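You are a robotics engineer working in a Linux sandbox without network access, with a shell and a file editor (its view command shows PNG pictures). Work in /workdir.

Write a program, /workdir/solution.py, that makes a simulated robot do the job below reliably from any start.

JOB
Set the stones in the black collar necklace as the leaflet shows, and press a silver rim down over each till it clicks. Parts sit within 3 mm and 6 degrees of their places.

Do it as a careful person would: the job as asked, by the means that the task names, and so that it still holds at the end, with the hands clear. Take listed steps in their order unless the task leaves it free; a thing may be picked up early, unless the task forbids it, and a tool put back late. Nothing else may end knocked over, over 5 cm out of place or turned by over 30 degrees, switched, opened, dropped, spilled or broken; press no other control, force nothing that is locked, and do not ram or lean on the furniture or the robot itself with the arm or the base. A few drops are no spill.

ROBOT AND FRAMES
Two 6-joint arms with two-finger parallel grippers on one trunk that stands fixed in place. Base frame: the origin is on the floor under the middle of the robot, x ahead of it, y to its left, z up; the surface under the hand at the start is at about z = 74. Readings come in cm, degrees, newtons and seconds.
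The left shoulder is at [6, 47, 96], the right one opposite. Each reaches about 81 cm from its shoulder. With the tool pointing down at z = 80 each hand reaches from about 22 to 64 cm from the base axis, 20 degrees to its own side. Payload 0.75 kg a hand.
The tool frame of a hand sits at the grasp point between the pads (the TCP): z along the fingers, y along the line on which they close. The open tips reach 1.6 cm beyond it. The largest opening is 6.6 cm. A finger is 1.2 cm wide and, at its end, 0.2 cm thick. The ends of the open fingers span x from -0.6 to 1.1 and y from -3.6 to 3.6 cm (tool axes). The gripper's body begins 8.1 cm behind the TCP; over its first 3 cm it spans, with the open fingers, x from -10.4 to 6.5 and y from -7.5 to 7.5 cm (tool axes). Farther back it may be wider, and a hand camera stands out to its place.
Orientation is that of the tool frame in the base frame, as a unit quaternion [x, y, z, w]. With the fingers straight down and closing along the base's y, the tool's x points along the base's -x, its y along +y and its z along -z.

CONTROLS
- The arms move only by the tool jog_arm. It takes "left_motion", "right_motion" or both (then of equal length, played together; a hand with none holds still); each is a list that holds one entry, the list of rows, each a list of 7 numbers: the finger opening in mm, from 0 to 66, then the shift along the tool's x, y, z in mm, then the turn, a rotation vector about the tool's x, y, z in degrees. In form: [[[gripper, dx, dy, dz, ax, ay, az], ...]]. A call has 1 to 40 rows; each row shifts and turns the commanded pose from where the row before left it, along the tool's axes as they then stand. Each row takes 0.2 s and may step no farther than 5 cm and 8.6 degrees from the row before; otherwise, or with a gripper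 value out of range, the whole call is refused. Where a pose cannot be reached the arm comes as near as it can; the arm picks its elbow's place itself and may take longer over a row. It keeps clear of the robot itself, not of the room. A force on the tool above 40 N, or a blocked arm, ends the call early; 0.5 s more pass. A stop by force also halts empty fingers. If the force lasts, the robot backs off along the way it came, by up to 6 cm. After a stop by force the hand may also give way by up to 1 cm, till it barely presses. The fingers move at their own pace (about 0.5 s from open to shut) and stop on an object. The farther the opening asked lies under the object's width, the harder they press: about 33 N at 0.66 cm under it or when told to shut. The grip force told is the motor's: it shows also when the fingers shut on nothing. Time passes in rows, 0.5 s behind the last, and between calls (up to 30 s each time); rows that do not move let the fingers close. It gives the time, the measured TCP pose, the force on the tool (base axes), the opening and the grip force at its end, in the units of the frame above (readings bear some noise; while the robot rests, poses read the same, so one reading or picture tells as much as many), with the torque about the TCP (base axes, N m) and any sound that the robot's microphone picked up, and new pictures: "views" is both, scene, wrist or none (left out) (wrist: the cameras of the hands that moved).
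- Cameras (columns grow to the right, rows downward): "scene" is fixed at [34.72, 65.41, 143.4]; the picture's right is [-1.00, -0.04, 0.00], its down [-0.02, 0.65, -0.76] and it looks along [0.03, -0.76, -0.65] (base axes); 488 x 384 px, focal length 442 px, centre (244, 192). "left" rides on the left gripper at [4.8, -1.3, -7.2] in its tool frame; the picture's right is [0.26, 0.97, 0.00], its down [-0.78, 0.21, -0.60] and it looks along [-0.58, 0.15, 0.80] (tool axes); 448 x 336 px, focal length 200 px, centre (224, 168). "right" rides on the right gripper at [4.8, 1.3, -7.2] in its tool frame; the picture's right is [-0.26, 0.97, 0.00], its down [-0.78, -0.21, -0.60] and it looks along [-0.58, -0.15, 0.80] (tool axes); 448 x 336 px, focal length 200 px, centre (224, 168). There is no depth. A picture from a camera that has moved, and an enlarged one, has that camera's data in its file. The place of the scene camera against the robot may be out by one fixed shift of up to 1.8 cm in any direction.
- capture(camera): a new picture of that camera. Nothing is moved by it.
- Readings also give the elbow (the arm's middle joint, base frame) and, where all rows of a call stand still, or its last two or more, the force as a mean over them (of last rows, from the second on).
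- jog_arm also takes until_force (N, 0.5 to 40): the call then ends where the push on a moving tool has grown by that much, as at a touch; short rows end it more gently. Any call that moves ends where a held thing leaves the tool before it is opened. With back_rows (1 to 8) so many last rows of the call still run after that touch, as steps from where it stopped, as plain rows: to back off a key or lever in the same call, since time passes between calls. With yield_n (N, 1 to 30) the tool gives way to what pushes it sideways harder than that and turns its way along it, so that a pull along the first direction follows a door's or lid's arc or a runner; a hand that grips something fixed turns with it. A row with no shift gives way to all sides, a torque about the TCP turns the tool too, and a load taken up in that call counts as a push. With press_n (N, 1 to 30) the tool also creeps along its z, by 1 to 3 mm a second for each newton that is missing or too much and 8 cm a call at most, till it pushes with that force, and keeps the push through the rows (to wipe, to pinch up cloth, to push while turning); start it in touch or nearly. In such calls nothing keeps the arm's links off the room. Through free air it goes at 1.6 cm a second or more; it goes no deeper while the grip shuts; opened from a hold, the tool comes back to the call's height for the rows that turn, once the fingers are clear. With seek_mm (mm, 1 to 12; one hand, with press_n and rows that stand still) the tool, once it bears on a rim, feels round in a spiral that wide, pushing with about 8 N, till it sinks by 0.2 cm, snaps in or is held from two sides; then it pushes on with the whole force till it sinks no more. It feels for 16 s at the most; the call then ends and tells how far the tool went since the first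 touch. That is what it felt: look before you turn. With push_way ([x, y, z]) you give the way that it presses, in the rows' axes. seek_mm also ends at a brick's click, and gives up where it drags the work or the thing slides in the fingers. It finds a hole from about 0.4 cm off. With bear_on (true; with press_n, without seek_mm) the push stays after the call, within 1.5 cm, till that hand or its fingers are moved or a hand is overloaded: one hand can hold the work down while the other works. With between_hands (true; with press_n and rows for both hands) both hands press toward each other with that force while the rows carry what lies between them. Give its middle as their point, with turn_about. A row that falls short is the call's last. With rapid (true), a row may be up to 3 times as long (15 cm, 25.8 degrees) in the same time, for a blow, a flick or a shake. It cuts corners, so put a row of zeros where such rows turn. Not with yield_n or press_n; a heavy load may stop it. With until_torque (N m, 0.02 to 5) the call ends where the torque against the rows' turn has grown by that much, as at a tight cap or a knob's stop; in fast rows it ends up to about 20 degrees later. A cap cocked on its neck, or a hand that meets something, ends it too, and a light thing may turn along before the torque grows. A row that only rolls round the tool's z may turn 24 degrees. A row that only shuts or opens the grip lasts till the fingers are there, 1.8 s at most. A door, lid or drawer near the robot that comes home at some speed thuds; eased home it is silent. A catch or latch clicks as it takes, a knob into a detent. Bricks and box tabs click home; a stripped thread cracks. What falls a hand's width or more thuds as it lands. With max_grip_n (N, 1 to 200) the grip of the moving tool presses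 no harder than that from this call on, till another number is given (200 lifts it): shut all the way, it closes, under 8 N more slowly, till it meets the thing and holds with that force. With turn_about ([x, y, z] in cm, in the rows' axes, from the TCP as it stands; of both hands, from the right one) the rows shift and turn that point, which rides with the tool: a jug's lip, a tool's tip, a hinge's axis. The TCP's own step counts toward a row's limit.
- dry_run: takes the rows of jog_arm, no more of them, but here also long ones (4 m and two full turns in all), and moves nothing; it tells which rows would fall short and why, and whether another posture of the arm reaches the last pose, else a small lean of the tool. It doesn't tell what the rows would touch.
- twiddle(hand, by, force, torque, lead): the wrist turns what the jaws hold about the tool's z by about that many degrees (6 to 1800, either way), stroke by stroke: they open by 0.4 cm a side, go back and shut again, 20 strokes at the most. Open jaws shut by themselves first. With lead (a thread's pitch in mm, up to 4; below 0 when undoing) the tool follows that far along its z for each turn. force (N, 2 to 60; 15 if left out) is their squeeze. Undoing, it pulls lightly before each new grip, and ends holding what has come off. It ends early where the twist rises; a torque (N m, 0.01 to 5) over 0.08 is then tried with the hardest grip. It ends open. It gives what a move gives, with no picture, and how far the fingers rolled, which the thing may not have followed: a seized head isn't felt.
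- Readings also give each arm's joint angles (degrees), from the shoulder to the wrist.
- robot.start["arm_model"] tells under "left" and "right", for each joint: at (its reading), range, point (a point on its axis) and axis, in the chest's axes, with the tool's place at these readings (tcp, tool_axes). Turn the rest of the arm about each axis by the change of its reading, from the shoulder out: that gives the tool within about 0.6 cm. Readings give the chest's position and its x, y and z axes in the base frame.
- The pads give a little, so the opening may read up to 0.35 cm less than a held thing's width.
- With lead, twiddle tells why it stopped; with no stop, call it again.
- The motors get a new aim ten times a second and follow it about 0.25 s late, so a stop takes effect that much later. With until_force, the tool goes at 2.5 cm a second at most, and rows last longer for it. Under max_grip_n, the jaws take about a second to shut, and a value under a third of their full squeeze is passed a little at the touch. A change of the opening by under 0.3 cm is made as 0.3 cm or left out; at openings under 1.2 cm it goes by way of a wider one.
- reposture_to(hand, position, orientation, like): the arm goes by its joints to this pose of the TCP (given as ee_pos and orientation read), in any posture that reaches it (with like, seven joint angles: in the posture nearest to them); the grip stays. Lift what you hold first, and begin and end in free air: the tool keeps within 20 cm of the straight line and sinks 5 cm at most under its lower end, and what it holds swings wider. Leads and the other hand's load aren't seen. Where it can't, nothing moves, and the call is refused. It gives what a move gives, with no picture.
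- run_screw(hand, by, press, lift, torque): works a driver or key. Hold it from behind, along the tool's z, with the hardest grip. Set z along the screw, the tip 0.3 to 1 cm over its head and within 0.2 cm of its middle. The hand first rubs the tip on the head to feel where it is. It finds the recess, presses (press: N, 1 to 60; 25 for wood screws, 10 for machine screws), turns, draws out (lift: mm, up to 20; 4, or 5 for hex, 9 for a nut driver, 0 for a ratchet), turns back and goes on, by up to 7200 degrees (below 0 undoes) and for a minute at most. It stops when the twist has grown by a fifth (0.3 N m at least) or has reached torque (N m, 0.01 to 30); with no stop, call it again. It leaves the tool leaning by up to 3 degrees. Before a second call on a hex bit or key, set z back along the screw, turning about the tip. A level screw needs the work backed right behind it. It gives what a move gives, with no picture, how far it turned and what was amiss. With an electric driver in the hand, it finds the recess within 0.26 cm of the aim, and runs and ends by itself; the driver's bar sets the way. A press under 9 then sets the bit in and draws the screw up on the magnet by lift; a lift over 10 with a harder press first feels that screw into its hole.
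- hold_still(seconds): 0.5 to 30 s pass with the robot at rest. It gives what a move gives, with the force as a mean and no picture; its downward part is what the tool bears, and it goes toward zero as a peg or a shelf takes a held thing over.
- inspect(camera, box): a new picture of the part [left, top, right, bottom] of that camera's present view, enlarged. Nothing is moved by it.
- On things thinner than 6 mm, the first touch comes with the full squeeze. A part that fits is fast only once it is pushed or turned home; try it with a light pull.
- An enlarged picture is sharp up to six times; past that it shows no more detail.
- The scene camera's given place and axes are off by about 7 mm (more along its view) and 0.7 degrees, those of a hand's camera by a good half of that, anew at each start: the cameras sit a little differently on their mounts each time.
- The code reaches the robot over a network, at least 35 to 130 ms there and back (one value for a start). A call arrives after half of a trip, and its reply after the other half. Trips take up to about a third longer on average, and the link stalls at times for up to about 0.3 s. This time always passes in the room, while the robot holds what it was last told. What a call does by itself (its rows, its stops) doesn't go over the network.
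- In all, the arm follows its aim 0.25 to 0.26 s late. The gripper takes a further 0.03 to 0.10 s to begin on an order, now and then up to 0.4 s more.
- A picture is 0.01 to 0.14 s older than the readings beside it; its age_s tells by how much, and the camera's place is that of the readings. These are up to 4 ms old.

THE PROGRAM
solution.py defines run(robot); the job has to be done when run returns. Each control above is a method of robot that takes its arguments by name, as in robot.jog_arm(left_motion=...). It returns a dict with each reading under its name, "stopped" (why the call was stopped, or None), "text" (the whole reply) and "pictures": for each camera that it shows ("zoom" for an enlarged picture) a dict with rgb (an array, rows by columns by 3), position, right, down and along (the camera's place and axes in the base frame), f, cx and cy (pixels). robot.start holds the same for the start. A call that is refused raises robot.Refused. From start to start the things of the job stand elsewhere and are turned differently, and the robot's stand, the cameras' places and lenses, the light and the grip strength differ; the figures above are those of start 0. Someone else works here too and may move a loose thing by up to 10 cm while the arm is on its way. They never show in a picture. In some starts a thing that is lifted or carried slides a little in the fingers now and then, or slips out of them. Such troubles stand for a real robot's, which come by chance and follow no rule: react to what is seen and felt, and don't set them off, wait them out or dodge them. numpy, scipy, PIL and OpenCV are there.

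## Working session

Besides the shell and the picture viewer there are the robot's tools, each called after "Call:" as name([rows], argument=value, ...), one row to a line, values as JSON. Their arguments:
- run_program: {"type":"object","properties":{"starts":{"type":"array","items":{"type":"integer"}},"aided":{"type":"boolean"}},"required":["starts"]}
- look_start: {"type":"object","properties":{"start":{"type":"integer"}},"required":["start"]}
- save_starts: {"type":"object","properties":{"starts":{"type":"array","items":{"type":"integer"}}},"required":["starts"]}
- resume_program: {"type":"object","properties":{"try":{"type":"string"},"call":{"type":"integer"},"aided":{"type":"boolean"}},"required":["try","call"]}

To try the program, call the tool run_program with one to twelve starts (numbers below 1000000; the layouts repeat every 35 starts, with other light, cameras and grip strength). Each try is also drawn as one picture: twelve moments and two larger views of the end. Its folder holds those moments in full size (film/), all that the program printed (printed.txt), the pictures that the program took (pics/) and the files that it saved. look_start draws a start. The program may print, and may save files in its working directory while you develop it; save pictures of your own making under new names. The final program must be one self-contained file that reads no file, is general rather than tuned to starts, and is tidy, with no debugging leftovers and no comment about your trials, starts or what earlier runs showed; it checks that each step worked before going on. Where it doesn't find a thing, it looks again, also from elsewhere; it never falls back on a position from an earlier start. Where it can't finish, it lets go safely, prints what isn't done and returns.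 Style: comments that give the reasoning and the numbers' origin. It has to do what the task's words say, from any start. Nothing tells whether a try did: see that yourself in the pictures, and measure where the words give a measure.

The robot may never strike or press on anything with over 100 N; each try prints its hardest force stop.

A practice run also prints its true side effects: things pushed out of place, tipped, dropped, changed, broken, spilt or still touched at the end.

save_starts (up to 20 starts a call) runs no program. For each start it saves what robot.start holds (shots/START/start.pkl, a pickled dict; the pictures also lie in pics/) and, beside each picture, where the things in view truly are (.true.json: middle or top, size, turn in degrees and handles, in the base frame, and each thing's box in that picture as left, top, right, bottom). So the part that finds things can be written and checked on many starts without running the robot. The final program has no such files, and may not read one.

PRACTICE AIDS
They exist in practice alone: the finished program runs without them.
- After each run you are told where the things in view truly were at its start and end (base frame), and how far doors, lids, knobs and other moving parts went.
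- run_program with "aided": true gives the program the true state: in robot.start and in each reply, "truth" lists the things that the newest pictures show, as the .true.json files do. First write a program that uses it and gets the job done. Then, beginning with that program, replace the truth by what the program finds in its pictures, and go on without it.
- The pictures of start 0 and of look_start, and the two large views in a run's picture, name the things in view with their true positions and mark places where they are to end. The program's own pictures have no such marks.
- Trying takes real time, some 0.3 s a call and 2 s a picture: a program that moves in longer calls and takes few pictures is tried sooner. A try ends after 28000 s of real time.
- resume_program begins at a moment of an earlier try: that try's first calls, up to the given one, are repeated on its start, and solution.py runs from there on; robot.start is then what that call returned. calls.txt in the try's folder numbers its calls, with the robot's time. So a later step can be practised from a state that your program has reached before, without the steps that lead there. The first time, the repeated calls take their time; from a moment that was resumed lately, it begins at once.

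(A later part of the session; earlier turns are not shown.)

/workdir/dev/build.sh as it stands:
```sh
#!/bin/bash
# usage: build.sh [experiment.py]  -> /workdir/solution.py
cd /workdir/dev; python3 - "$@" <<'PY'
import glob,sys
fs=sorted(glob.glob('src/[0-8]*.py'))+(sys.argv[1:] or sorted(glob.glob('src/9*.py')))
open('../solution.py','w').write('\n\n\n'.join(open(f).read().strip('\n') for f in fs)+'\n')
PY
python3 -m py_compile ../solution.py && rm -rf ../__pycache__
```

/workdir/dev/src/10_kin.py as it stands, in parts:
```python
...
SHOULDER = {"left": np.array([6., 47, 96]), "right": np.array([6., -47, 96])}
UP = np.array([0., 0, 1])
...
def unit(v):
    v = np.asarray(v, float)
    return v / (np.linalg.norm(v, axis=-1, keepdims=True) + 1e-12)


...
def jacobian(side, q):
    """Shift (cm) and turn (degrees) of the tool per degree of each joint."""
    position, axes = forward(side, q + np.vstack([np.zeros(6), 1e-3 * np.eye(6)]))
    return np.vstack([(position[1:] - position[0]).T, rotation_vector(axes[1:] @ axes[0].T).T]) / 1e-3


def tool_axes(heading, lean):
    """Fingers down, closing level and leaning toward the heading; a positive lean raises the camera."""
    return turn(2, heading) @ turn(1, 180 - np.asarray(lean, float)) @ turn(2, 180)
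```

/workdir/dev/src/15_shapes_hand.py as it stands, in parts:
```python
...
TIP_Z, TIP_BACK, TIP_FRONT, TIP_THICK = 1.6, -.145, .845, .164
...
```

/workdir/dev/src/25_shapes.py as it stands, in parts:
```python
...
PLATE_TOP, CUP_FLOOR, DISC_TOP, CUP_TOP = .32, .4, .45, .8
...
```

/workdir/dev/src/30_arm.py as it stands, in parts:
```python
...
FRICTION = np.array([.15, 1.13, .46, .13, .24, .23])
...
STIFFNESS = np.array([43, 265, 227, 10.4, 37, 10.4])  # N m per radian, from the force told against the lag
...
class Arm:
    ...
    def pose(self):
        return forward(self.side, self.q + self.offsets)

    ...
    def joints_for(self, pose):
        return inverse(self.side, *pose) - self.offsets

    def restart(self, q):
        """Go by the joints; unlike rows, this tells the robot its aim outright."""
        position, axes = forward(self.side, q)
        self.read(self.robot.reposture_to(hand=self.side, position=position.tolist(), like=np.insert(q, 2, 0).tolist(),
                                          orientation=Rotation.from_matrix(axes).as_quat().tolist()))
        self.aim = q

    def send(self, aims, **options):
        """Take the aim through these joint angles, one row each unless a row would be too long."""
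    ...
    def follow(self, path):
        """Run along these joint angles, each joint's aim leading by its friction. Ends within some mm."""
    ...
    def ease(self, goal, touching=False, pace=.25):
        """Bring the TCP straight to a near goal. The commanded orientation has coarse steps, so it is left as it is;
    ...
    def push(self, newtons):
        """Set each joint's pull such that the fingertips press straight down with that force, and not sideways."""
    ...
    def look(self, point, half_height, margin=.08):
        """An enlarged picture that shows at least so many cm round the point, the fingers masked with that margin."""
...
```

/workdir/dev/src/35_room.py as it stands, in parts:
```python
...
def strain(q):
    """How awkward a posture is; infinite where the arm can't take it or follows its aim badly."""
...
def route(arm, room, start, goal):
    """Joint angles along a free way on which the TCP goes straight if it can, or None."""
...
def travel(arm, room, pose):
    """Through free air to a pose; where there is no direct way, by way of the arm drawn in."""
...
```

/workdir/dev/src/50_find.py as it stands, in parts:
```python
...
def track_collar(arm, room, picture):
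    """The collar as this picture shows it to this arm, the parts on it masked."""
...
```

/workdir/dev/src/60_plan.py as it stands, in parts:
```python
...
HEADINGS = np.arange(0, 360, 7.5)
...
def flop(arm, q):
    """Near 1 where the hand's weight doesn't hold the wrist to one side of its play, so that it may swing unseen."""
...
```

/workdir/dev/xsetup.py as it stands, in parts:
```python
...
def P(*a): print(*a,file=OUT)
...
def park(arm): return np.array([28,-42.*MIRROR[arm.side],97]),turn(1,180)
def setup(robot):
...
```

```bash
cd /workdir; for s in 13 32 17; do sed -n '/^##/,$p' runs/022_start$s/out.txt | grep -v "held\|fit\|hover\|unload" | sed 's/cost.*lean//; s/\[-0. .*1.4\]//' | cut -c1-130; done
```

```text
## large purple stone 0 left  27 
 open [ 0.02 -0.01  0.85] [([49.1, 5.0, 76.2], 0)]
 up [ 0.21 -0.24  2.13] [([49.1, 5.0, 76.2], 0)]
## medium teal stone -27 left  27 
 open [-0.22  0.16  0.26] [([50.0, 1.4, 76.1], 0)]
 up [-0.37  0.23  0.8 ] [([50.0, 1.4, 76.1], 0)]
## small red stone -51.45 left  33 
 open [ 0.22 -0.03  0.62] [([52.1, -1.2, 76.1], 0)]
 up [ 0.41 -0.07  1.6 ] [([52.1, -1.2, 76.1], 0)]
## tiny blue stone -73.95 right  30 
 open [0.15 0.11 0.87] [([54.8, -2.6, 76.1], 0)]
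 up [0.3  0.39 2.37] []
## large rim 0 left  27 
 down  [0.03 0.   0.27] d [-0.    0.01 -0.02] 0.8 F [-9. 11.  4.] w 3.28   [([49.1, 5.0, 76.2], 0)]
   push 3 [-0.03  0.02  0.18] F [-6.  7.  6.] w 3.28   [([49.1, 5.0, 76.1], 0)]
   push 6 [-0.04  0.04  0.16] F [-6.  9.  9.] w 3.28   [([49.1, 5.0, 76.1], 0)]
   push 9 [-0.07  0.03  0.15] F [-3.  6. 12.] w 3.28   [([49.1, 5.0, 76.1], 1)]
   push 12 [-0.12  0.05  0.09] F [ 5. -2. 14.] w 3.28   [([49.0, 5.0, 76.0], 1)]
   push 15 [-0.25  0.06 -0.03] F [ 2.  3. 14.] w 3.28   [([49.0, 5.0, 76.0], 2)]
   push 18 [-0.3   0.09 -0.04] F [10. -5. 17.] w 3.28   [([49.0, 5.1, 76.1], 2)]
   push 21 [-0.34  0.1   0.01] F [ 5. -0. 18.] w 3.28   [([49.0, 5.1, 76.1], 3)]
   push 24 [-0.44  0.16 -0.  ] F [ 7. -2. 19.] w 3.28   [([48.9, 5.1, 76.1], 4)]
   push 27 [-0.62  0.27  0.01] F [ 9. -5. 21.] w 3.28   [([48.8, 5.2, 76.1], 4)]
 end   [-0.38  0.04 -0.03] d [ 0.25 -0.22 -0.05] 0.8 F [ 9. -5. 21.] w 3.28   [([48.8, 5.2, 76.1], 4)]
 open [-0.29 -0.09  0.1 ] [([48.9, 5.2, 76.1], 0)]
 up [-0.2  -0.21  0.95] [([48.9, 5.2, 76.1], 0)]
## medium rim -27 right  30 
 down  [0.11 0.02 0.37] d [ 0.01 -0.05  0.06] 0.6 F [-15. -16.   4.] w 2.84   [([49.8, 1.7, 76.1], 1)]
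   push 3 [0.17 0.02 0.31] F [ 6.  5. 10.] w 2.84   [([49.8, 1.7, 76.0], 1)]
   push 6 [ 0.17 -0.03  0.31] F [-6. -4. 11.] w 2.84   [([49.8, 1.7, 76.0], 2)]
   push 9 [ 0.13 -0.11  0.26] F [-4. -1. 13.] w 2.84   [([49.8, 1.6, 76.0], 2)]
   push 12 [ 0.1  -0.19  0.13] F [-4.  1. 13.] w 2.84 snap  [([49.7, 1.6, 75.9], 0)]
 end   [ 0.02 -0.02  0.02] d [-0.08  0.17 -0.11] 0.7 F [-4.  1. 13.] w 2.84 snap  [([49.7, 1.6, 75.9], 0)]
 open [0.  0.  0.1] [([49.8, 1.6, 75.9], 0)]
 up [-0.08 -0.    0.49] [([49.8, 1.6, 75.9], 0)]
## small rim -51.45 left  33 
 down  [0.01 0.01 0.39] d [-0.02  0.02  0.03] 0.8 F [ 3. -6.  5.] w 2.59   [([51.9, -1.0, 76.1], 0)]
   push 3 [0.02 0.03 0.38] F [ 2. -2.  7.] w 2.59   [([51.9, -1.0, 76.1], 0)]
   push 6 [-0.09  0.05  0.36] F [-3.  3.  9.] w 2.59   [([51.9, -1.0, 76.1], 0)]
   push 9 [-0.3   0.16  0.29] F [-2.  4. 12.] w 2.59   [([51.7, -0.9, 76.0], 1)]
   push 12 [-0.6   0.33  0.08] F [ 3. -2. 11.] w 2.59 snap  [([51.5, -0.8, 75.9], 0)]
 end   [-0.58  0.36  0.09] d [0.02 0.03 0.01] 0.7 F [ 3. -2. 11.] w 2.59 snap  [([51.5, -0.8, 75.9], 0)]
 open [-0.5   0.4   0.29] [([51.6, -0.8, 75.9], 0)]
 up [-0.57  0.57  0.64] [([51.6, -0.8, 75.9], 0)]
## tiny rim -73.95 right  30 
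 down  [-0.19  0.02  0.54] d [-0.27 -0.08  0.09] 0.8 F [5. 5. 2.] w 2.30   [([54.3, -2.4, 76.3], 0)]
   push 3 [-0.31  0.03  0.36] F [-3. -4.  4.] w 2.30   [([54.2, -2.4, 76.1], 2)]
   push 6 [-0.33  0.04  0.33] F [2. 1. 8.] w 2.30   [([54.2, -2.4, 76.1], 2)]
   push 9 [-0.37  0.05  0.28] F [9. 7. 9.] w 2.30   [([54.2, -2.4, 76.0], 3)]
   push 12 [-0.53  0.01  0.15] F [ 8.  5. 10.] w 2.30   [([54.1, -2.4, 76.0], 3)]
   push 15 [-0.69  0.01  0.01] F [14. 12. 13.] w 2.30   [([54.1, -2.4, 76.0], 3)]
   push 18 [-0.79  0.02 -0.03] F [20. 16. 15.] w 2.30   [([54.1, -2.4, 76.0], 4)]
   push 21 [-1.04 -0.06 -0.08] F [14. 11. 17.] w 2.30   [([53.9, -2.5, 76.0], 4)]
   push 24 [-1.4  -0.21 -0.1 ] F [26. 23. 20.] w 2.34 snap ): the force on the tool passed  [([53.7, -2.7, 76.0], 3)]
 end   [-1.16  0.26 -0.49] d [ 0.24  0.47 -0.39] 0.6 F [26. 23. 20.] w 2.34 snap ): the force on the tool passed  [([53.7, -2.7, 7
 open [-0.72  0.56  0.83] [([53.7, -2.5, 76.3], 2)]
 up [-0.38  0.87  2.68] []
## large purple stone 0 right  27 
## medium teal stone -27 right  27 
 open [ 0.03 -0.02  0.75] [([45.0, -13.6, 76.1], 0)]
 up [0.2  0.01 1.69] []
small red stone no plan
small red stone no plan
## tiny blue stone -73.95 right  27 
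 open [0.02 0.17 0.74] [([49.8, -17.6, 76.1], 0)]
 up [0.05 0.07 1.75] [([49.8, -17.6, 76.1], 0)]
## medium rim -27 right  27 
 down  [-0.01  0.09  0.35] d [-0.08  0.01 -0.01] 0.7 F [5. 2. 3.] w 2.86   [([45.1, -13.5, 76.1], 0)]
   push 3 [ 0.02 -0.02  0.25] F [-15.  -8.   8.] w 2.86   [([45.1, -13.7, 76.1], 1)]
   push 6 [ 0.05 -0.03  0.2 ] F [-14.  -5.  14.] w 2.86   [([45.1, -13.7, 76.0], 0)]
   push 9 [ 0.06 -0.06  0.17] F [-14.  -4.  16.] w 2.86   [([45.1, -13.7, 76.0], 0)]
   push 12 [ 0.11 -0.14 -0.  ] F [-11.  -1.  18.] w 2.88 snap  [([45.1, -13.7, 75.9], 0)]
 end   [-0.    0.    0.01] d [-0.11  0.15  0.01] 0.7 F [-11.  -1.  18.] w 2.88 snap  [([45.1, -13.7, 75.9], 0)]
 open [0.07 0.05 0.25] [([45.1, -13.8, 75.9], 0)]
 up [0.18 0.08 1.05] [([45.1, -13.8, 75.9], 0)]
## tiny rim -73.95 right  27 
 down  [ 0.01 -0.03  0.48] d [-0.06  0.01  0.06] 0.8 F [10. 10.  6.] w 2.36   [([50.0, -17.7, 76.4], 1)]
   push 3 [-0.   -0.03  0.46] F [-1. -3.  7.] w 2.36   [([50.0, -17.7, 76.3], 1)]
   push 6 [-0.09  0.07  0.22] F [ 2. -3.  6.] w 2.36   [([49.9, -17.6, 76.1], 2)]
   push 9 [-0.14  0.12  0.04] F [ 6.  1. 12.] w 2.36 snap  [([49.8, -17.6, 75.9], 0)]
 end   [0.01 0.04 0.07] d [ 0.15 -0.08  0.03] 0.9 F [ 6.  1. 12.] w 2.36 snap  [([49.8, -17.6, 75.9], 0)]
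 open [0.03 0.05 0.17] [([49.8, -17.6, 75.9], 0)]
 up [0.13 0.06 1.26] [([49.8, -17.6, 75.9], 0)]
## large purple stone 0 right  27 
 open [ 0.01 -0.01  0.76] [([49.1, -5.0, 76.2], 0)]
 up [-0.04  0.03  1.64] [([49.1, -5.0, 76.2], 0)]
medium teal stone no plan
## medium teal stone -27 right  30 
 open [0.13 0.01 0.72] [([50.0, -8.5, 76.1], 0)]
 up [-0.   -0.02  1.4 ] [([50.0, -8.5, 76.1], 0)]
## small red stone -51.45 right  33 
 open [ 0.02 -0.01  0.7 ] [([52.1, -11.1, 76.1], 0)]
 up [-0.07  0.04  1.44] [([52.1, -11.1, 76.1], 0)]
tiny blue stone no plan
tiny blue stone no plan
## large rim 0 right  27 
 down  [ 0.02 -0.05  0.35] d [0.01 0.01 0.01] 0.9 F [-8. -7.  4.] w 3.35   [([49.1, -5.0, 76.1], 1)]
   push 3 [ 0.03 -0.08  0.32] F [-2. -1.  6.] w 3.35   [([49.1, -5.0, 76.1], 0)]
   push 6 [ 0.04 -0.16  0.29] F [-6. -3.  7.] w 3.35   [([49.1, -5.0, 76.1], 0)]
   push 9 [ 0.05 -0.2   0.27] F [ 7.  7. 10.] w 3.35   [([49.1, -5.1, 76.1], 1)]
   push 12 [ 0.04 -0.29  0.24] F [-2.  2. 11.] w 3.35   [([49.1, -5.1, 76.1], 0)]
   push 15 [-0.01 -0.54  0.09] F [ 6.  9. 12.] w 3.35   [([49.1, -5.2, 76.0], 0)]
   push 18 [-0.04 -0.74  0.01] F [14. 15. 15.] w 3.35   [([49.1, -5.3, 76.1], 1)]
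   push 21 [-0.01 -0.85  0.01] F [10. 12. 18.] w 3.35   [([49.1, -5.4, 76.1], 2)]
   push 24 [-0.08 -0.99  0.04] F [ 9. 13. 19.] w 3.35   [([49.0, -5.5, 76.1], 2)]
   push 27 [-0.15 -1.18  0.06] F [10. 13. 22.] w 3.35   [([48.9, -5.6, 76.1], 3)]
 end   [-0.03 -0.91  0.07] d [0.13 0.26 0.01] 0.6 F [10. 13. 22.] w 3.35   [([48.9, -5.6, 76.1], 3)]
 open [-0.04 -0.81  0.19] [([48.9, -5.6, 76.1], 0)]
 up [-0.18 -0.86  0.85] [([48.9, -5.6, 76.1], 0)]
## medium rim -27 right  27 
 down  [0.16 0.06 0.78] d [0.01 0.02 0.01] 0.7 F [10.  4. 10.] w 2.83   [([49.9, -8.8, 76.2], 9)]
   push 3 [0.15 0.03 0.76] F [6. 4. 7.] w 2.83   [([49.9, -8.8, 76.2], 9)]
   push 6 [ 0.01 -0.07  0.66] F [1. 1. 6.] w 2.83   [([49.8, -8.9, 76.1], 4)]
   push 9 [-0.   -0.14  0.6 ] F [13. 11.  8.] w 2.83   [([49.7, -8.9, 76.1], 3)]
   push 12 [-0.07 -0.34  0.53] F [-0.  2. 11.] w 2.84   [([49.7, -9.0, 76.1], 3)]
   push 15 [-0.28 -0.69  0.33] F [ 7.  8. 14.] w 2.86 snap  [([49.5, -9.2, 75.9], 0)]
 end   [-0.05 -0.25  0.14] d [ 0.23  0.44 -0.19] 0.5 F [ 7.  8. 14.] w 2.86 snap  [([49.5, -9.2, 75.9], 0)]
 open [-0.08 -0.22  0.18] [([49.5, -9.2, 75.9], 0)]
 up [-0.4  -0.25  0.86] [([49.5, -9.2, 76.0], 0)]
## small rim -51.45 right  27 
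 down  [0.09 0.08 0.44] d [ 0.   -0.01 -0.03] 0.8 F [2. 2. 5.] w 2.58   [([51.7, -11.7, 76.4], 1)]
   push 3 [-0.18  0.06  0.14] F [-12. -12.   4.] w 2.58   [([51.4, -11.7, 76.1], 1)]
   push 6 [-0.23  0.08  0.14] F [-5. -8.  6.] w 2.58   [([51.4, -11.7, 76.1], 1)]
   push 9 [-0.31  0.11  0.14] F [-3. -8.  8.] w 2.58   [([51.4, -11.7, 76.1], 2)]
   push 12 [-0.36  0.12  0.08] F [ 2. -3. 10.] w 2.58   [([51.4, -11.7, 76.0], 2)]
   push 15 [-0.46  0.12 -0.  ] F [ 2. -4. 13.] w 2.58   [([51.3, -11.7, 76.0], 3)]
   push 18 [-0.57  0.18 -0.07] F [ 3. -3. 14.] w 2.58   [([51.3, -11.7, 76.0], 3)]
   push 21 [-0.83  0.14 -0.24] F [ 6. -0. 17.] w 2.60 snap  [([51.1, -11.8, 75.9], 0)]
 end   [-0.36  0.15 -0.31] d [ 0.47  0.01 -0.07] 0.5 F [ 6. -0. 17.] w 2.60 snap  [([51.1, -11.8, 75.9], 0)]
 open [-0.38  0.27 -0.06] [([51.0, -11.7, 75.9], 0)]
 up [-0.26  0.31  0.9 ] [([51.0, -11.7, 75.9], 0)]
```

```bash
cd /workdir/dev
cat > x17.py <<'E'
def pushv(a,newtons,g,base):
    motion = jacobian(a.side, a.q + a.offsets)
    lever = motion[2] + np.cross(np.radians(motion[3:].T), a.pose[1][:, 2] * TIP_Z)[:, 2]
    pulls = np.degrees(-newtons * np.degrees(lever) / 100 / STIFFNESS)
    pulls[1] = pulls[1]*g+FRICTION[1] * (1 if newtons else -.7)
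    step=pulls-a.lag
    if base is not None: step=step+(base-a.q)*[1,0,0,1,1,1]
    a.send([*a.aim + np.outer([.35, .7, 1, 1, 1], step)])
def run(robot):
    arms,room=setup(robot)
    for a in arms:
        for g,anch in ((1,0),(1.3,0),(1.6,0),(1,1),(1.3,1)):
            pt=room.collar[0]+[0,0,DISC_TOP]; R=tool_axes(HEADINGS,30); pad=np.array([TIP_BACK,0,TIP_Z])
            c=strain(a.joints_for((pt-R@pad,R)))+2*flop(a,a.joints_for((pt-R@pad,R))); R=R[np.nanargmin(np.where(np.isfinite(c),c,1e9))]
            a.opening=2; travel(a,room,(pt-R@pad+3.5*UP,R)); f=track_collar(a,room,a.look(pt,12)); c0=f.pose[0]; pt=c0+DISC_TOP*UP
            a.follow(route(a,room,a.q,a.joints_for((pt-R@pad+.7*UP,R)))); a.ease(pt-a.pose[1]@pad+.3*UP); a.ease(pt-a.pose[1]@pad-.1*UP,touching=True)
            hd=unit(R[:2,2]); rad=unit((pt-SHOULDER[a.side])[:2]); out=[]
            try:
                pushv(a,3,g,None); base=a.q.copy() if anch else None; p0=a.pose[0]
                for F in (10,20,20,20,0):
                    pushv(a,F,g,base); d=a.pose[0]-p0; W=np.array(a.reply.get(a.side+'_mean force',a.reply[a.side+'_wrist_force']))
                    out.append('%d: r%.2f t%.2f z%.2f Fr%.0f Fz%.0f'%(F,d[:2]@rad,np.cross(rad,d[:2]),d[2],W[:2]@rad,W[2]))
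            except Halted as h: out.append('STOP'); a.restart(a.joints_for((a.pose[0]+3*UP,R)))
            a.follow(route(a,room,a.q,a.joints_for((c0+DISC_TOP*UP-R@pad+3.5*UP,R)))); f=track_collar(a,room,a.look(pt,12)); d=f.pose[0]-c0; room.collar=(room.collar[0]+d*[1,1,0],room.collar[1])
            P('##',a.side,g,anch,'hd %.0f'%np.degrees(np.arcsin(np.cross(rad,hd))),' | '.join(out),'board r%.2f t%.2f'%(d[:2]@rad,np.cross(rad,d[:2])))
        travel(a,room,park(a))
E
./build.sh xsetup.py x17.py
```

```text
(no output)
```

Call:
run_program(starts=[13,17])

```text
start 13: the program crashed; ended at 172 s after 100 calls; force stops 0; side effects: none; picture: runs/023_start13/film.png
truly, at the start (base frame, cm): large purple stone middle [52.4, 36.0, 74.7], turned 110.0 degrees; medium teal stone middle [26.0, 28.9, 74.6], turned 49.0 degrees; medium teal stone middle [47.7, -8.5, 75.7], turned -78.0 degrees; small red stone middle [63.5, 25.4, 75.7], turned -80.0 degrees; small red stone middle [48.7, 41.7, 74.6], turned -118.0 degrees; tiny blue stone middle [42.6, -13.1, 75.6], turned -53.0 degrees; tiny blue stone middle [36.3, 19.3, 74.5], turned 152.0 degrees; large silver rim middle [36.7, 0.2, 74.4], turned -18.0 degrees; medium silver rim middle [61.2, -22.9, 75.5], turned 118.0 degrees; medium silver rim middle [59.0, -8.5, 75.5], turned -90.0 degrees; small silver rim middle [35.5, -12.9, 74.4], turned -51.0 degrees; small silver rim middle [43.8, -19.0, 75.5], turned 26.0 degrees; tiny silver rim middle [55.8, -27.3, 74.4], turned -143.0 degrees; tiny silver rim middle [59.4, -13.9, 75.5], turned 77.0 degrees; medium yellow stone middle [46.0, 23.8, 75.7], turned -90.0 degrees; black collar necklace middle [55.2, 5.0, 75.5], turned -90.0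 degrees
truly, at the end (base frame, cm): large purple stone middle [52.4, 36.0, 74.7], turned 110.0 degrees; medium teal stone middle [26.0, 28.9, 74.6], turned 49.0 degrees; medium teal stone middle [47.6, -8.5, 75.7], turned -78.0 degrees; small red stone middle [63.4, 25.4, 75.7], turned -80.0 degrees; small red stone middle [48.7, 41.7, 74.6], turned -118.0 degrees; tiny blue stone middle [42.5, -13.1, 75.6], turned -53.0 degrees; tiny blue stone middle [36.3, 19.3, 74.5], turned 152.0 degrees; large silver rim middle [36.7, 0.2, 74.4], turned -18.0 degrees; medium silver rim middle [61.1, -22.9, 75.5], turned 118.0 degrees; medium silver rim middle [58.9, -8.5, 75.5], turned -90.0 degrees; small silver rim middle [35.5, -12.9, 74.4], turned -51.0 degrees; small silver rim middle [43.7, -19.0, 75.5], turned 26.0 degrees; tiny silver rim middle [55.8, -27.3, 74.4], turned -143.0 degrees; tiny silver rim middle [59.3, -13.9, 75.5], turned 77.0 degrees; medium yellow stone middle [45.9, 23.8, 75.7], turned -90.0 degrees; small green stone middle [58.9, 29.1, 75.7], turned -90.0 degrees
Traceback (most recent call last):
  File "solution.py", line 997, in run
    a.opening=2; travel(a,room,(pt-R@pad+3.5*UP,R)); f=track_collar(a,room,a.look(pt,12)); c0=f.pose[0]; pt=c0+DISC_TOP*UP
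                 ~~~~~~^^^^^^^^^^^^^^^^^^^^^^^^^^^^
  File "solution.py", line 742, in travel
    raise Halted("no free way")
<run_path>.Halted: no free way

start 17: the program crashed; ended at 83 s after 34 calls; force stops 0; side effects: none; picture: runs/023_start17/film.png
truly, at the start (base frame, cm): large purple stone middle [42.2, -5.6, 75.8], turned 176.0 degrees; medium teal stone middle [45.4, 21.6, 75.7], turned 141.0 degrees; medium teal stone middle [41.6, 8.6, 75.7], turned 89.0 degrees; small red stone middle [32.1, 15.9, 74.6], turned 64.0 degrees; small red stone middle [63.4, 6.4, 75.7], turned 17.0 degrees; tiny blue stone middle [52.7, 22.9, 75.6], turned 38.0 degrees; tiny blue stone middle [59.9, 6.6, 75.6], turned -127.0 degrees; large silver rim middle [35.1, -10.6, 74.4], turned 77.0 degrees; medium silver rim middle [57.7, -28.8, 75.5], turned -47.0 degrees; medium silver rim middle [51.9, -40.4, 74.4], turned 27.0 degrees; small silver rim middle [63.6, -19.4, 75.5], turned -117.0 degrees; small silver rim middle [36.5, 7.8, 74.4], turned -164.0 degrees; tiny silver rim middle [33.7, -16.9, 74.4], turned -135.0 degrees; tiny silver rim middle [44.6, -32.5, 75.5], turned -24.0 degrees; medium yellow stone middle [46.0, 13.8, 75.7], turned -90.0 degrees; black collar necklace middle [55.2, -5.0, 75.5], turned -90.0 degrees
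truly, at the end (base frame, cm): large purple stone middle [42.2, -5.6, 75.8], turned 176.0 degrees; medium teal stone middle [45.4, 21.6, 75.7], turned 141.0 degrees; medium teal stone middle [41.6, 8.6, 75.7], turned 89.0 degrees; small red stone middle [32.1, 15.9, 74.6], turned 64.0 degrees; small red stone middle [63.4, 6.4, 75.7], turned 17.0 degrees; tiny blue stone middle [52.7, 22.9, 75.6], turned 38.0 degrees; tiny blue stone middle [59.9, 6.6, 75.6], turned -127.0 degrees; large silver rim middle [35.1, -10.6, 74.4], turned 77.0 degrees; medium silver rim middle [57.7, -28.8, 75.5], turned -47.0 degrees; medium silver rim middle [51.9, -40.4, 74.4], turned 27.0 degrees; small silver rim middle [63.6, -19.4, 75.5], turned -117.0 degrees; small silver rim middle [36.5, 7.8, 74.4], turned -164.0 degrees; tiny silver rim middle [33.7, -16.9, 74.4], turned -135.0 degrees; tiny silver rim middle [44.6, -32.5, 75.5], turned -24.0 degrees; medium yellow stone middle [46.0, 13.8, 75.7], turned -90.0 degrees; small green stone middle [59.0, 19.1, 75.7], turned -90.0 degrees
Traceback (most recent call last):
  File "solution.py", line 997, in run
    a.opening=2; travel(a,room,(pt-R@pad+3.5*UP,R)); f=track_collar(a,room,a.look(pt,12)); c0=f.pose[0]; pt=c0+DISC_TOP*UP
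                 ~~~~~~^^^^^^^^^^^^^^^^^^^^^^^^^^^^
  File "solution.py", line 742, in travel
    raise Halted("no free way")
<run_path>.Halted: no free way
```

```bash
cd /workdir; for s in 13 17; do grep '^##' runs/023_start$s/out.txt; done
```

```text
## left 1 0 hd 17 10: r-0.31 t-0.02 z0.01 Fr19 Fz12 | 20: r-0.70 t-0.08 z0.06 Fr26 Fz20 | 20: r-1.10 t-0.13 z0.07 Fr25 Fz20 | 20: r-1.54 t-0.18 z0.09 Fr20 Fz20 | 0: r-1.90 t-0.21 z0.10 Fr15 Fz-4 board r-0.01 t-0.02
## left 1.3 0 hd 17 10: r-0.03 t0.03 z0.03 Fr1 Fz15 | 20: r-0.20 t0.04 z0.08 Fr26 Fz24 | 20: r-0.41 t0.01 z0.13 Fr12 Fz26 | 20: r-0.63 t-0.00 z0.12 Fr5 Fz26 | 0: r-0.79 t-0.08 z0.13 Fr14 Fz-4 board r-0.01 t0.01
## left 1.6 0 hd 17 10: r-0.03 t0.04 z0.01 Fr9 Fz19 | 20: r-0.18 t0.04 z0.05 Fr2 Fz32 | 20: r-0.28 t0.06 z0.06 Fr11 Fz32 | 20: r-0.45 t-0.01 z0.11 Fr0 Fz32 | 0: r-0.40 t-0.01 z0.20 Fr-11 Fz0 board r-0.03 t-0.02
## left 1 1 hd 17 10: r-0.18 t-0.01 z0.04 Fr13 Fz12 | 20: r-0.47 t-0.04 z0.05 Fr18 Fz21 | 20: r-0.66 t-0.07 z0.05 Fr7 Fz21 | 20: r-0.66 t-0.08 z0.05 Fr17 Fz21 | 0: r-0.31 t0.01 z0.09 Fr21 Fz-5 board r0.02 t0.00
## left 1.3 1 hd 17 10: r-0.04 t-0.00 z0.01 Fr17 Fz15 | 20: r-0.08 t0.08 z0.03 Fr-0 Fz26 | 20: r-0.23 t0.01 z0.04 Fr2 Fz24 | 20: r-0.25 t-0.01 z0.04 Fr2 Fz25 | 0: r0.47 t0.15 z0.65 Fr-1 Fz-2 board r0.02 t-0.02
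```

```bash
cd /workdir/dev; ls; wc -l src/*; cat build.sh; cat src/00_head.py src/10_kin.py src/15_shapes_hand.py
```

```text
akin.py
build.sh
cal1.py
cal2.pkl
cal2.py
cal3.py
core.py
e1.py
e2.py
e3.py
e4.py
e5.py
explib.py
f1.py
f10.py
f2.py
f3.py
f4.py
f5.py
f6.py
f7.py
f8.py
f9.py
g1.py
g2.py
g3.py
geo.py
k1.py
kin.py
m.png
m1.png
mont.py
plot.py
pm.py
scenes0.png
scenes1.png
scenes2.png
sm.py
src
t1.py
t2.py
t3.py
t4.py
t5.py
t6.py
t7.py
truth.py
v1.py
v2.py
v3.py
v4.py
v5.pkl
v5.py
v6.pkl
v6.py
v7.py
v8.py
vis.py
x10.py
x11.py
x12.py
x13.py
x14.py
x15.py
x16.py
x17.py
x6.py
x7.py
x8.py
x9.py
xlib.py
xsetup.py
    6 src/00_head.py
   83 src/10_kin.py
   14 src/15_shapes_hand.py
  205 src/20_vision.py
  106 src/25_shapes.py
  166 src/30_arm.py
  171 src/35_room.py
   66 src/40_calibrate.py
   21 src/50_find.py
   96 src/60_plan.py
  934 total
#!/bin/bash
# usage: build.sh [experiment.py]  -> /workdir/solution.py
cd /workdir/dev; python3 - "$@" <<'PY'
import glob,sys
fs=sorted(glob.glob('src/[0-8]*.py'))+(sys.argv[1:] or sorted(glob.glob('src/9*.py')))
open('../solution.py','w').write('\n\n\n'.join(open(f).read().strip('\n') for f in fs)+'\n')
PY
python3 -m py_compile ../solution.py && rm -rf ../__pycache__
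from dataclasses import dataclass, field

import cv2
import numpy as np
from scipy.optimize import least_squares
from scipy.spatial.transform import Rotation
# ---------------------------------------------------------------- kinematics
# Link lengths, the bend of the upper arm and the ranges follow from robot.start["arm_model"].
# The arm has six joints; the third of the seven readings is always zero.
UPPER_ARM, UPPER_BEND, FOREARM, HAND = 30.585, 11.227, 30.0, 19.974
Q_MIN = np.array([-175., -104, 2, -175, -105, -175])
Q_MAX = np.array([175., 70, 178, 175, 126, 175])
REAL_JOINTS = [0, 1, 3, 4, 5, 6]
MIRROR = {"left": -1, "right": 1}
SHOULDER = {"left": np.array([6., 47, 96]), "right": np.array([6., -47, 96])}
UP = np.array([0., 0, 1])


def turn(axis, degrees):
    """Rotation matrices about base axis 0, 1 or 2; takes arrays of angles too."""
    a = np.radians(degrees)
    i, j = (axis + 1) % 3, (axis + 2) % 3
    m = np.zeros(np.shape(a) + (3, 3))
    m[..., axis, axis] = 1
    m[..., i, i] = m[..., j, j] = np.cos(a)
    m[..., j, i] = np.sin(a)
    m[..., i, j] = -np.sin(a)
    return m


def rotation(vector):
    """Rotation matrix of a rotation vector in degrees."""
    return cv2.Rodrigues(np.radians(np.asarray(vector, float)))[0]


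def rotation_vector(matrix):
    return Rotation.from_matrix(matrix).as_rotvec(degrees=True)


def unit(v):
    v = np.asarray(v, float)
    return v / (np.linalg.norm(v, axis=-1, keepdims=True) + 1e-12)


def angle_between(a, b):
    return np.degrees(np.arccos(np.clip(np.sum(unit(a) * unit(b), -1), -1, 1)))


def links(side, q):
    """Elbow, wrist centre, TCP and tool axes for joint angles q (one set or many)."""
    q, m = np.asarray(q, float), MIRROR[side]
    waist = turn(2, m * q[..., 0])
    forearm = waist @ turn(1, q[..., 1] + q[..., 2])
    axes = forearm @ turn(2, m * q[..., 3]) @ turn(1, q[..., 4]) @ turn(2, m * q[..., 5])
    elbow = SHOULDER[side] + UPPER_ARM * (waist @ turn(1, q[..., 1] + UPPER_BEND))[..., 2]
    wrist = elbow + FOREARM * forearm[..., 2]
    return elbow, wrist, wrist + HAND * axes[..., 2], axes


def forward(side, q):
    return links(side, q)[2:]


def inverse(side, position, axes):
    """Joint angles with the elbow up and the wrist bent down; NaN where out of reach."""
    m = MIRROR[side]
    w = position - HAND * axes[..., 2] - SHOULDER[side]
    cosine = (np.sum(w * w, -1) - UPPER_ARM ** 2 - FOREARM ** 2) / (2 * UPPER_ARM * FOREARM)
    bend = np.arccos(np.where(abs(cosine) <= 1, cosine, np.nan))
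    heading = np.degrees(np.arctan2(w[..., 1], w[..., 0]))
    shoulder = np.degrees(np.arctan2(np.hypot(w[..., 0], w[..., 1]), w[..., 2])
                          - np.arctan2(FOREARM * np.sin(bend), UPPER_ARM + FOREARM * cosine)) - UPPER_BEND
    elbow = np.degrees(bend) + UPPER_BEND
    r = np.swapaxes(turn(2, heading) @ turn(1, shoulder + elbow), -1, -2) @ axes
    wrist = np.degrees([m * np.arctan2(r[..., 1, 2], r[..., 0, 2]), np.arccos(np.clip(r[..., 2, 2], -1, 1)),
                        m * np.arctan2(r[..., 2, 1], -r[..., 2, 0])])
    return np.stack([m * heading, shoulder, elbow, *wrist], -1)


def jacobian(side, q):
    """Shift (cm) and turn (degrees) of the tool per degree of each joint."""
    position, axes = forward(side, q + np.vstack([np.zeros(6), 1e-3 * np.eye(6)]))
    return np.vstack([(position[1:] - position[0]).T, rotation_vector(axes[1:] @ axes[0].T).T]) / 1e-3


def tool_axes(heading, lean):
    """Fingers down, closing level and leaning toward the heading; a positive lean raises the camera."""
    return turn(2, heading) @ turn(1, 180 - np.asarray(lean, float)) @ turn(2, 180)

# ---------------------------------------------------------------- the hand's shape
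# Measured in enlarged wrist pictures at several openings: the finger ends in an edge from x = -0.145 to
# 0.845 that is 0.164 thick; the slopes say how its four sides run back from there, per cm along -z.
TIP_Z, TIP_BACK, TIP_FRONT, TIP_THICK = 1.6, -.145, .845, .164
SLOPE_FRONT, SLOPE_BACK, SLOPE_OUTER, SLOPE_INNER = .19, .334, .46, .092


def finger_section(side, opening, back, margin=0.):
    """The four corners of one finger (side is 1 or -1), that far behind its end, in the tool frame."""
    inner = opening / 2 - .01
    return np.array([[x, side * y, TIP_Z - back + (margin if back == 0 else 0)]
                     for x in (TIP_BACK - SLOPE_BACK * back - margin, TIP_FRONT + SLOPE_FRONT * back + margin)
                     for y in (inner + SLOPE_INNER * back - margin, inner + TIP_THICK + SLOPE_OUTER * back + margin)])
```

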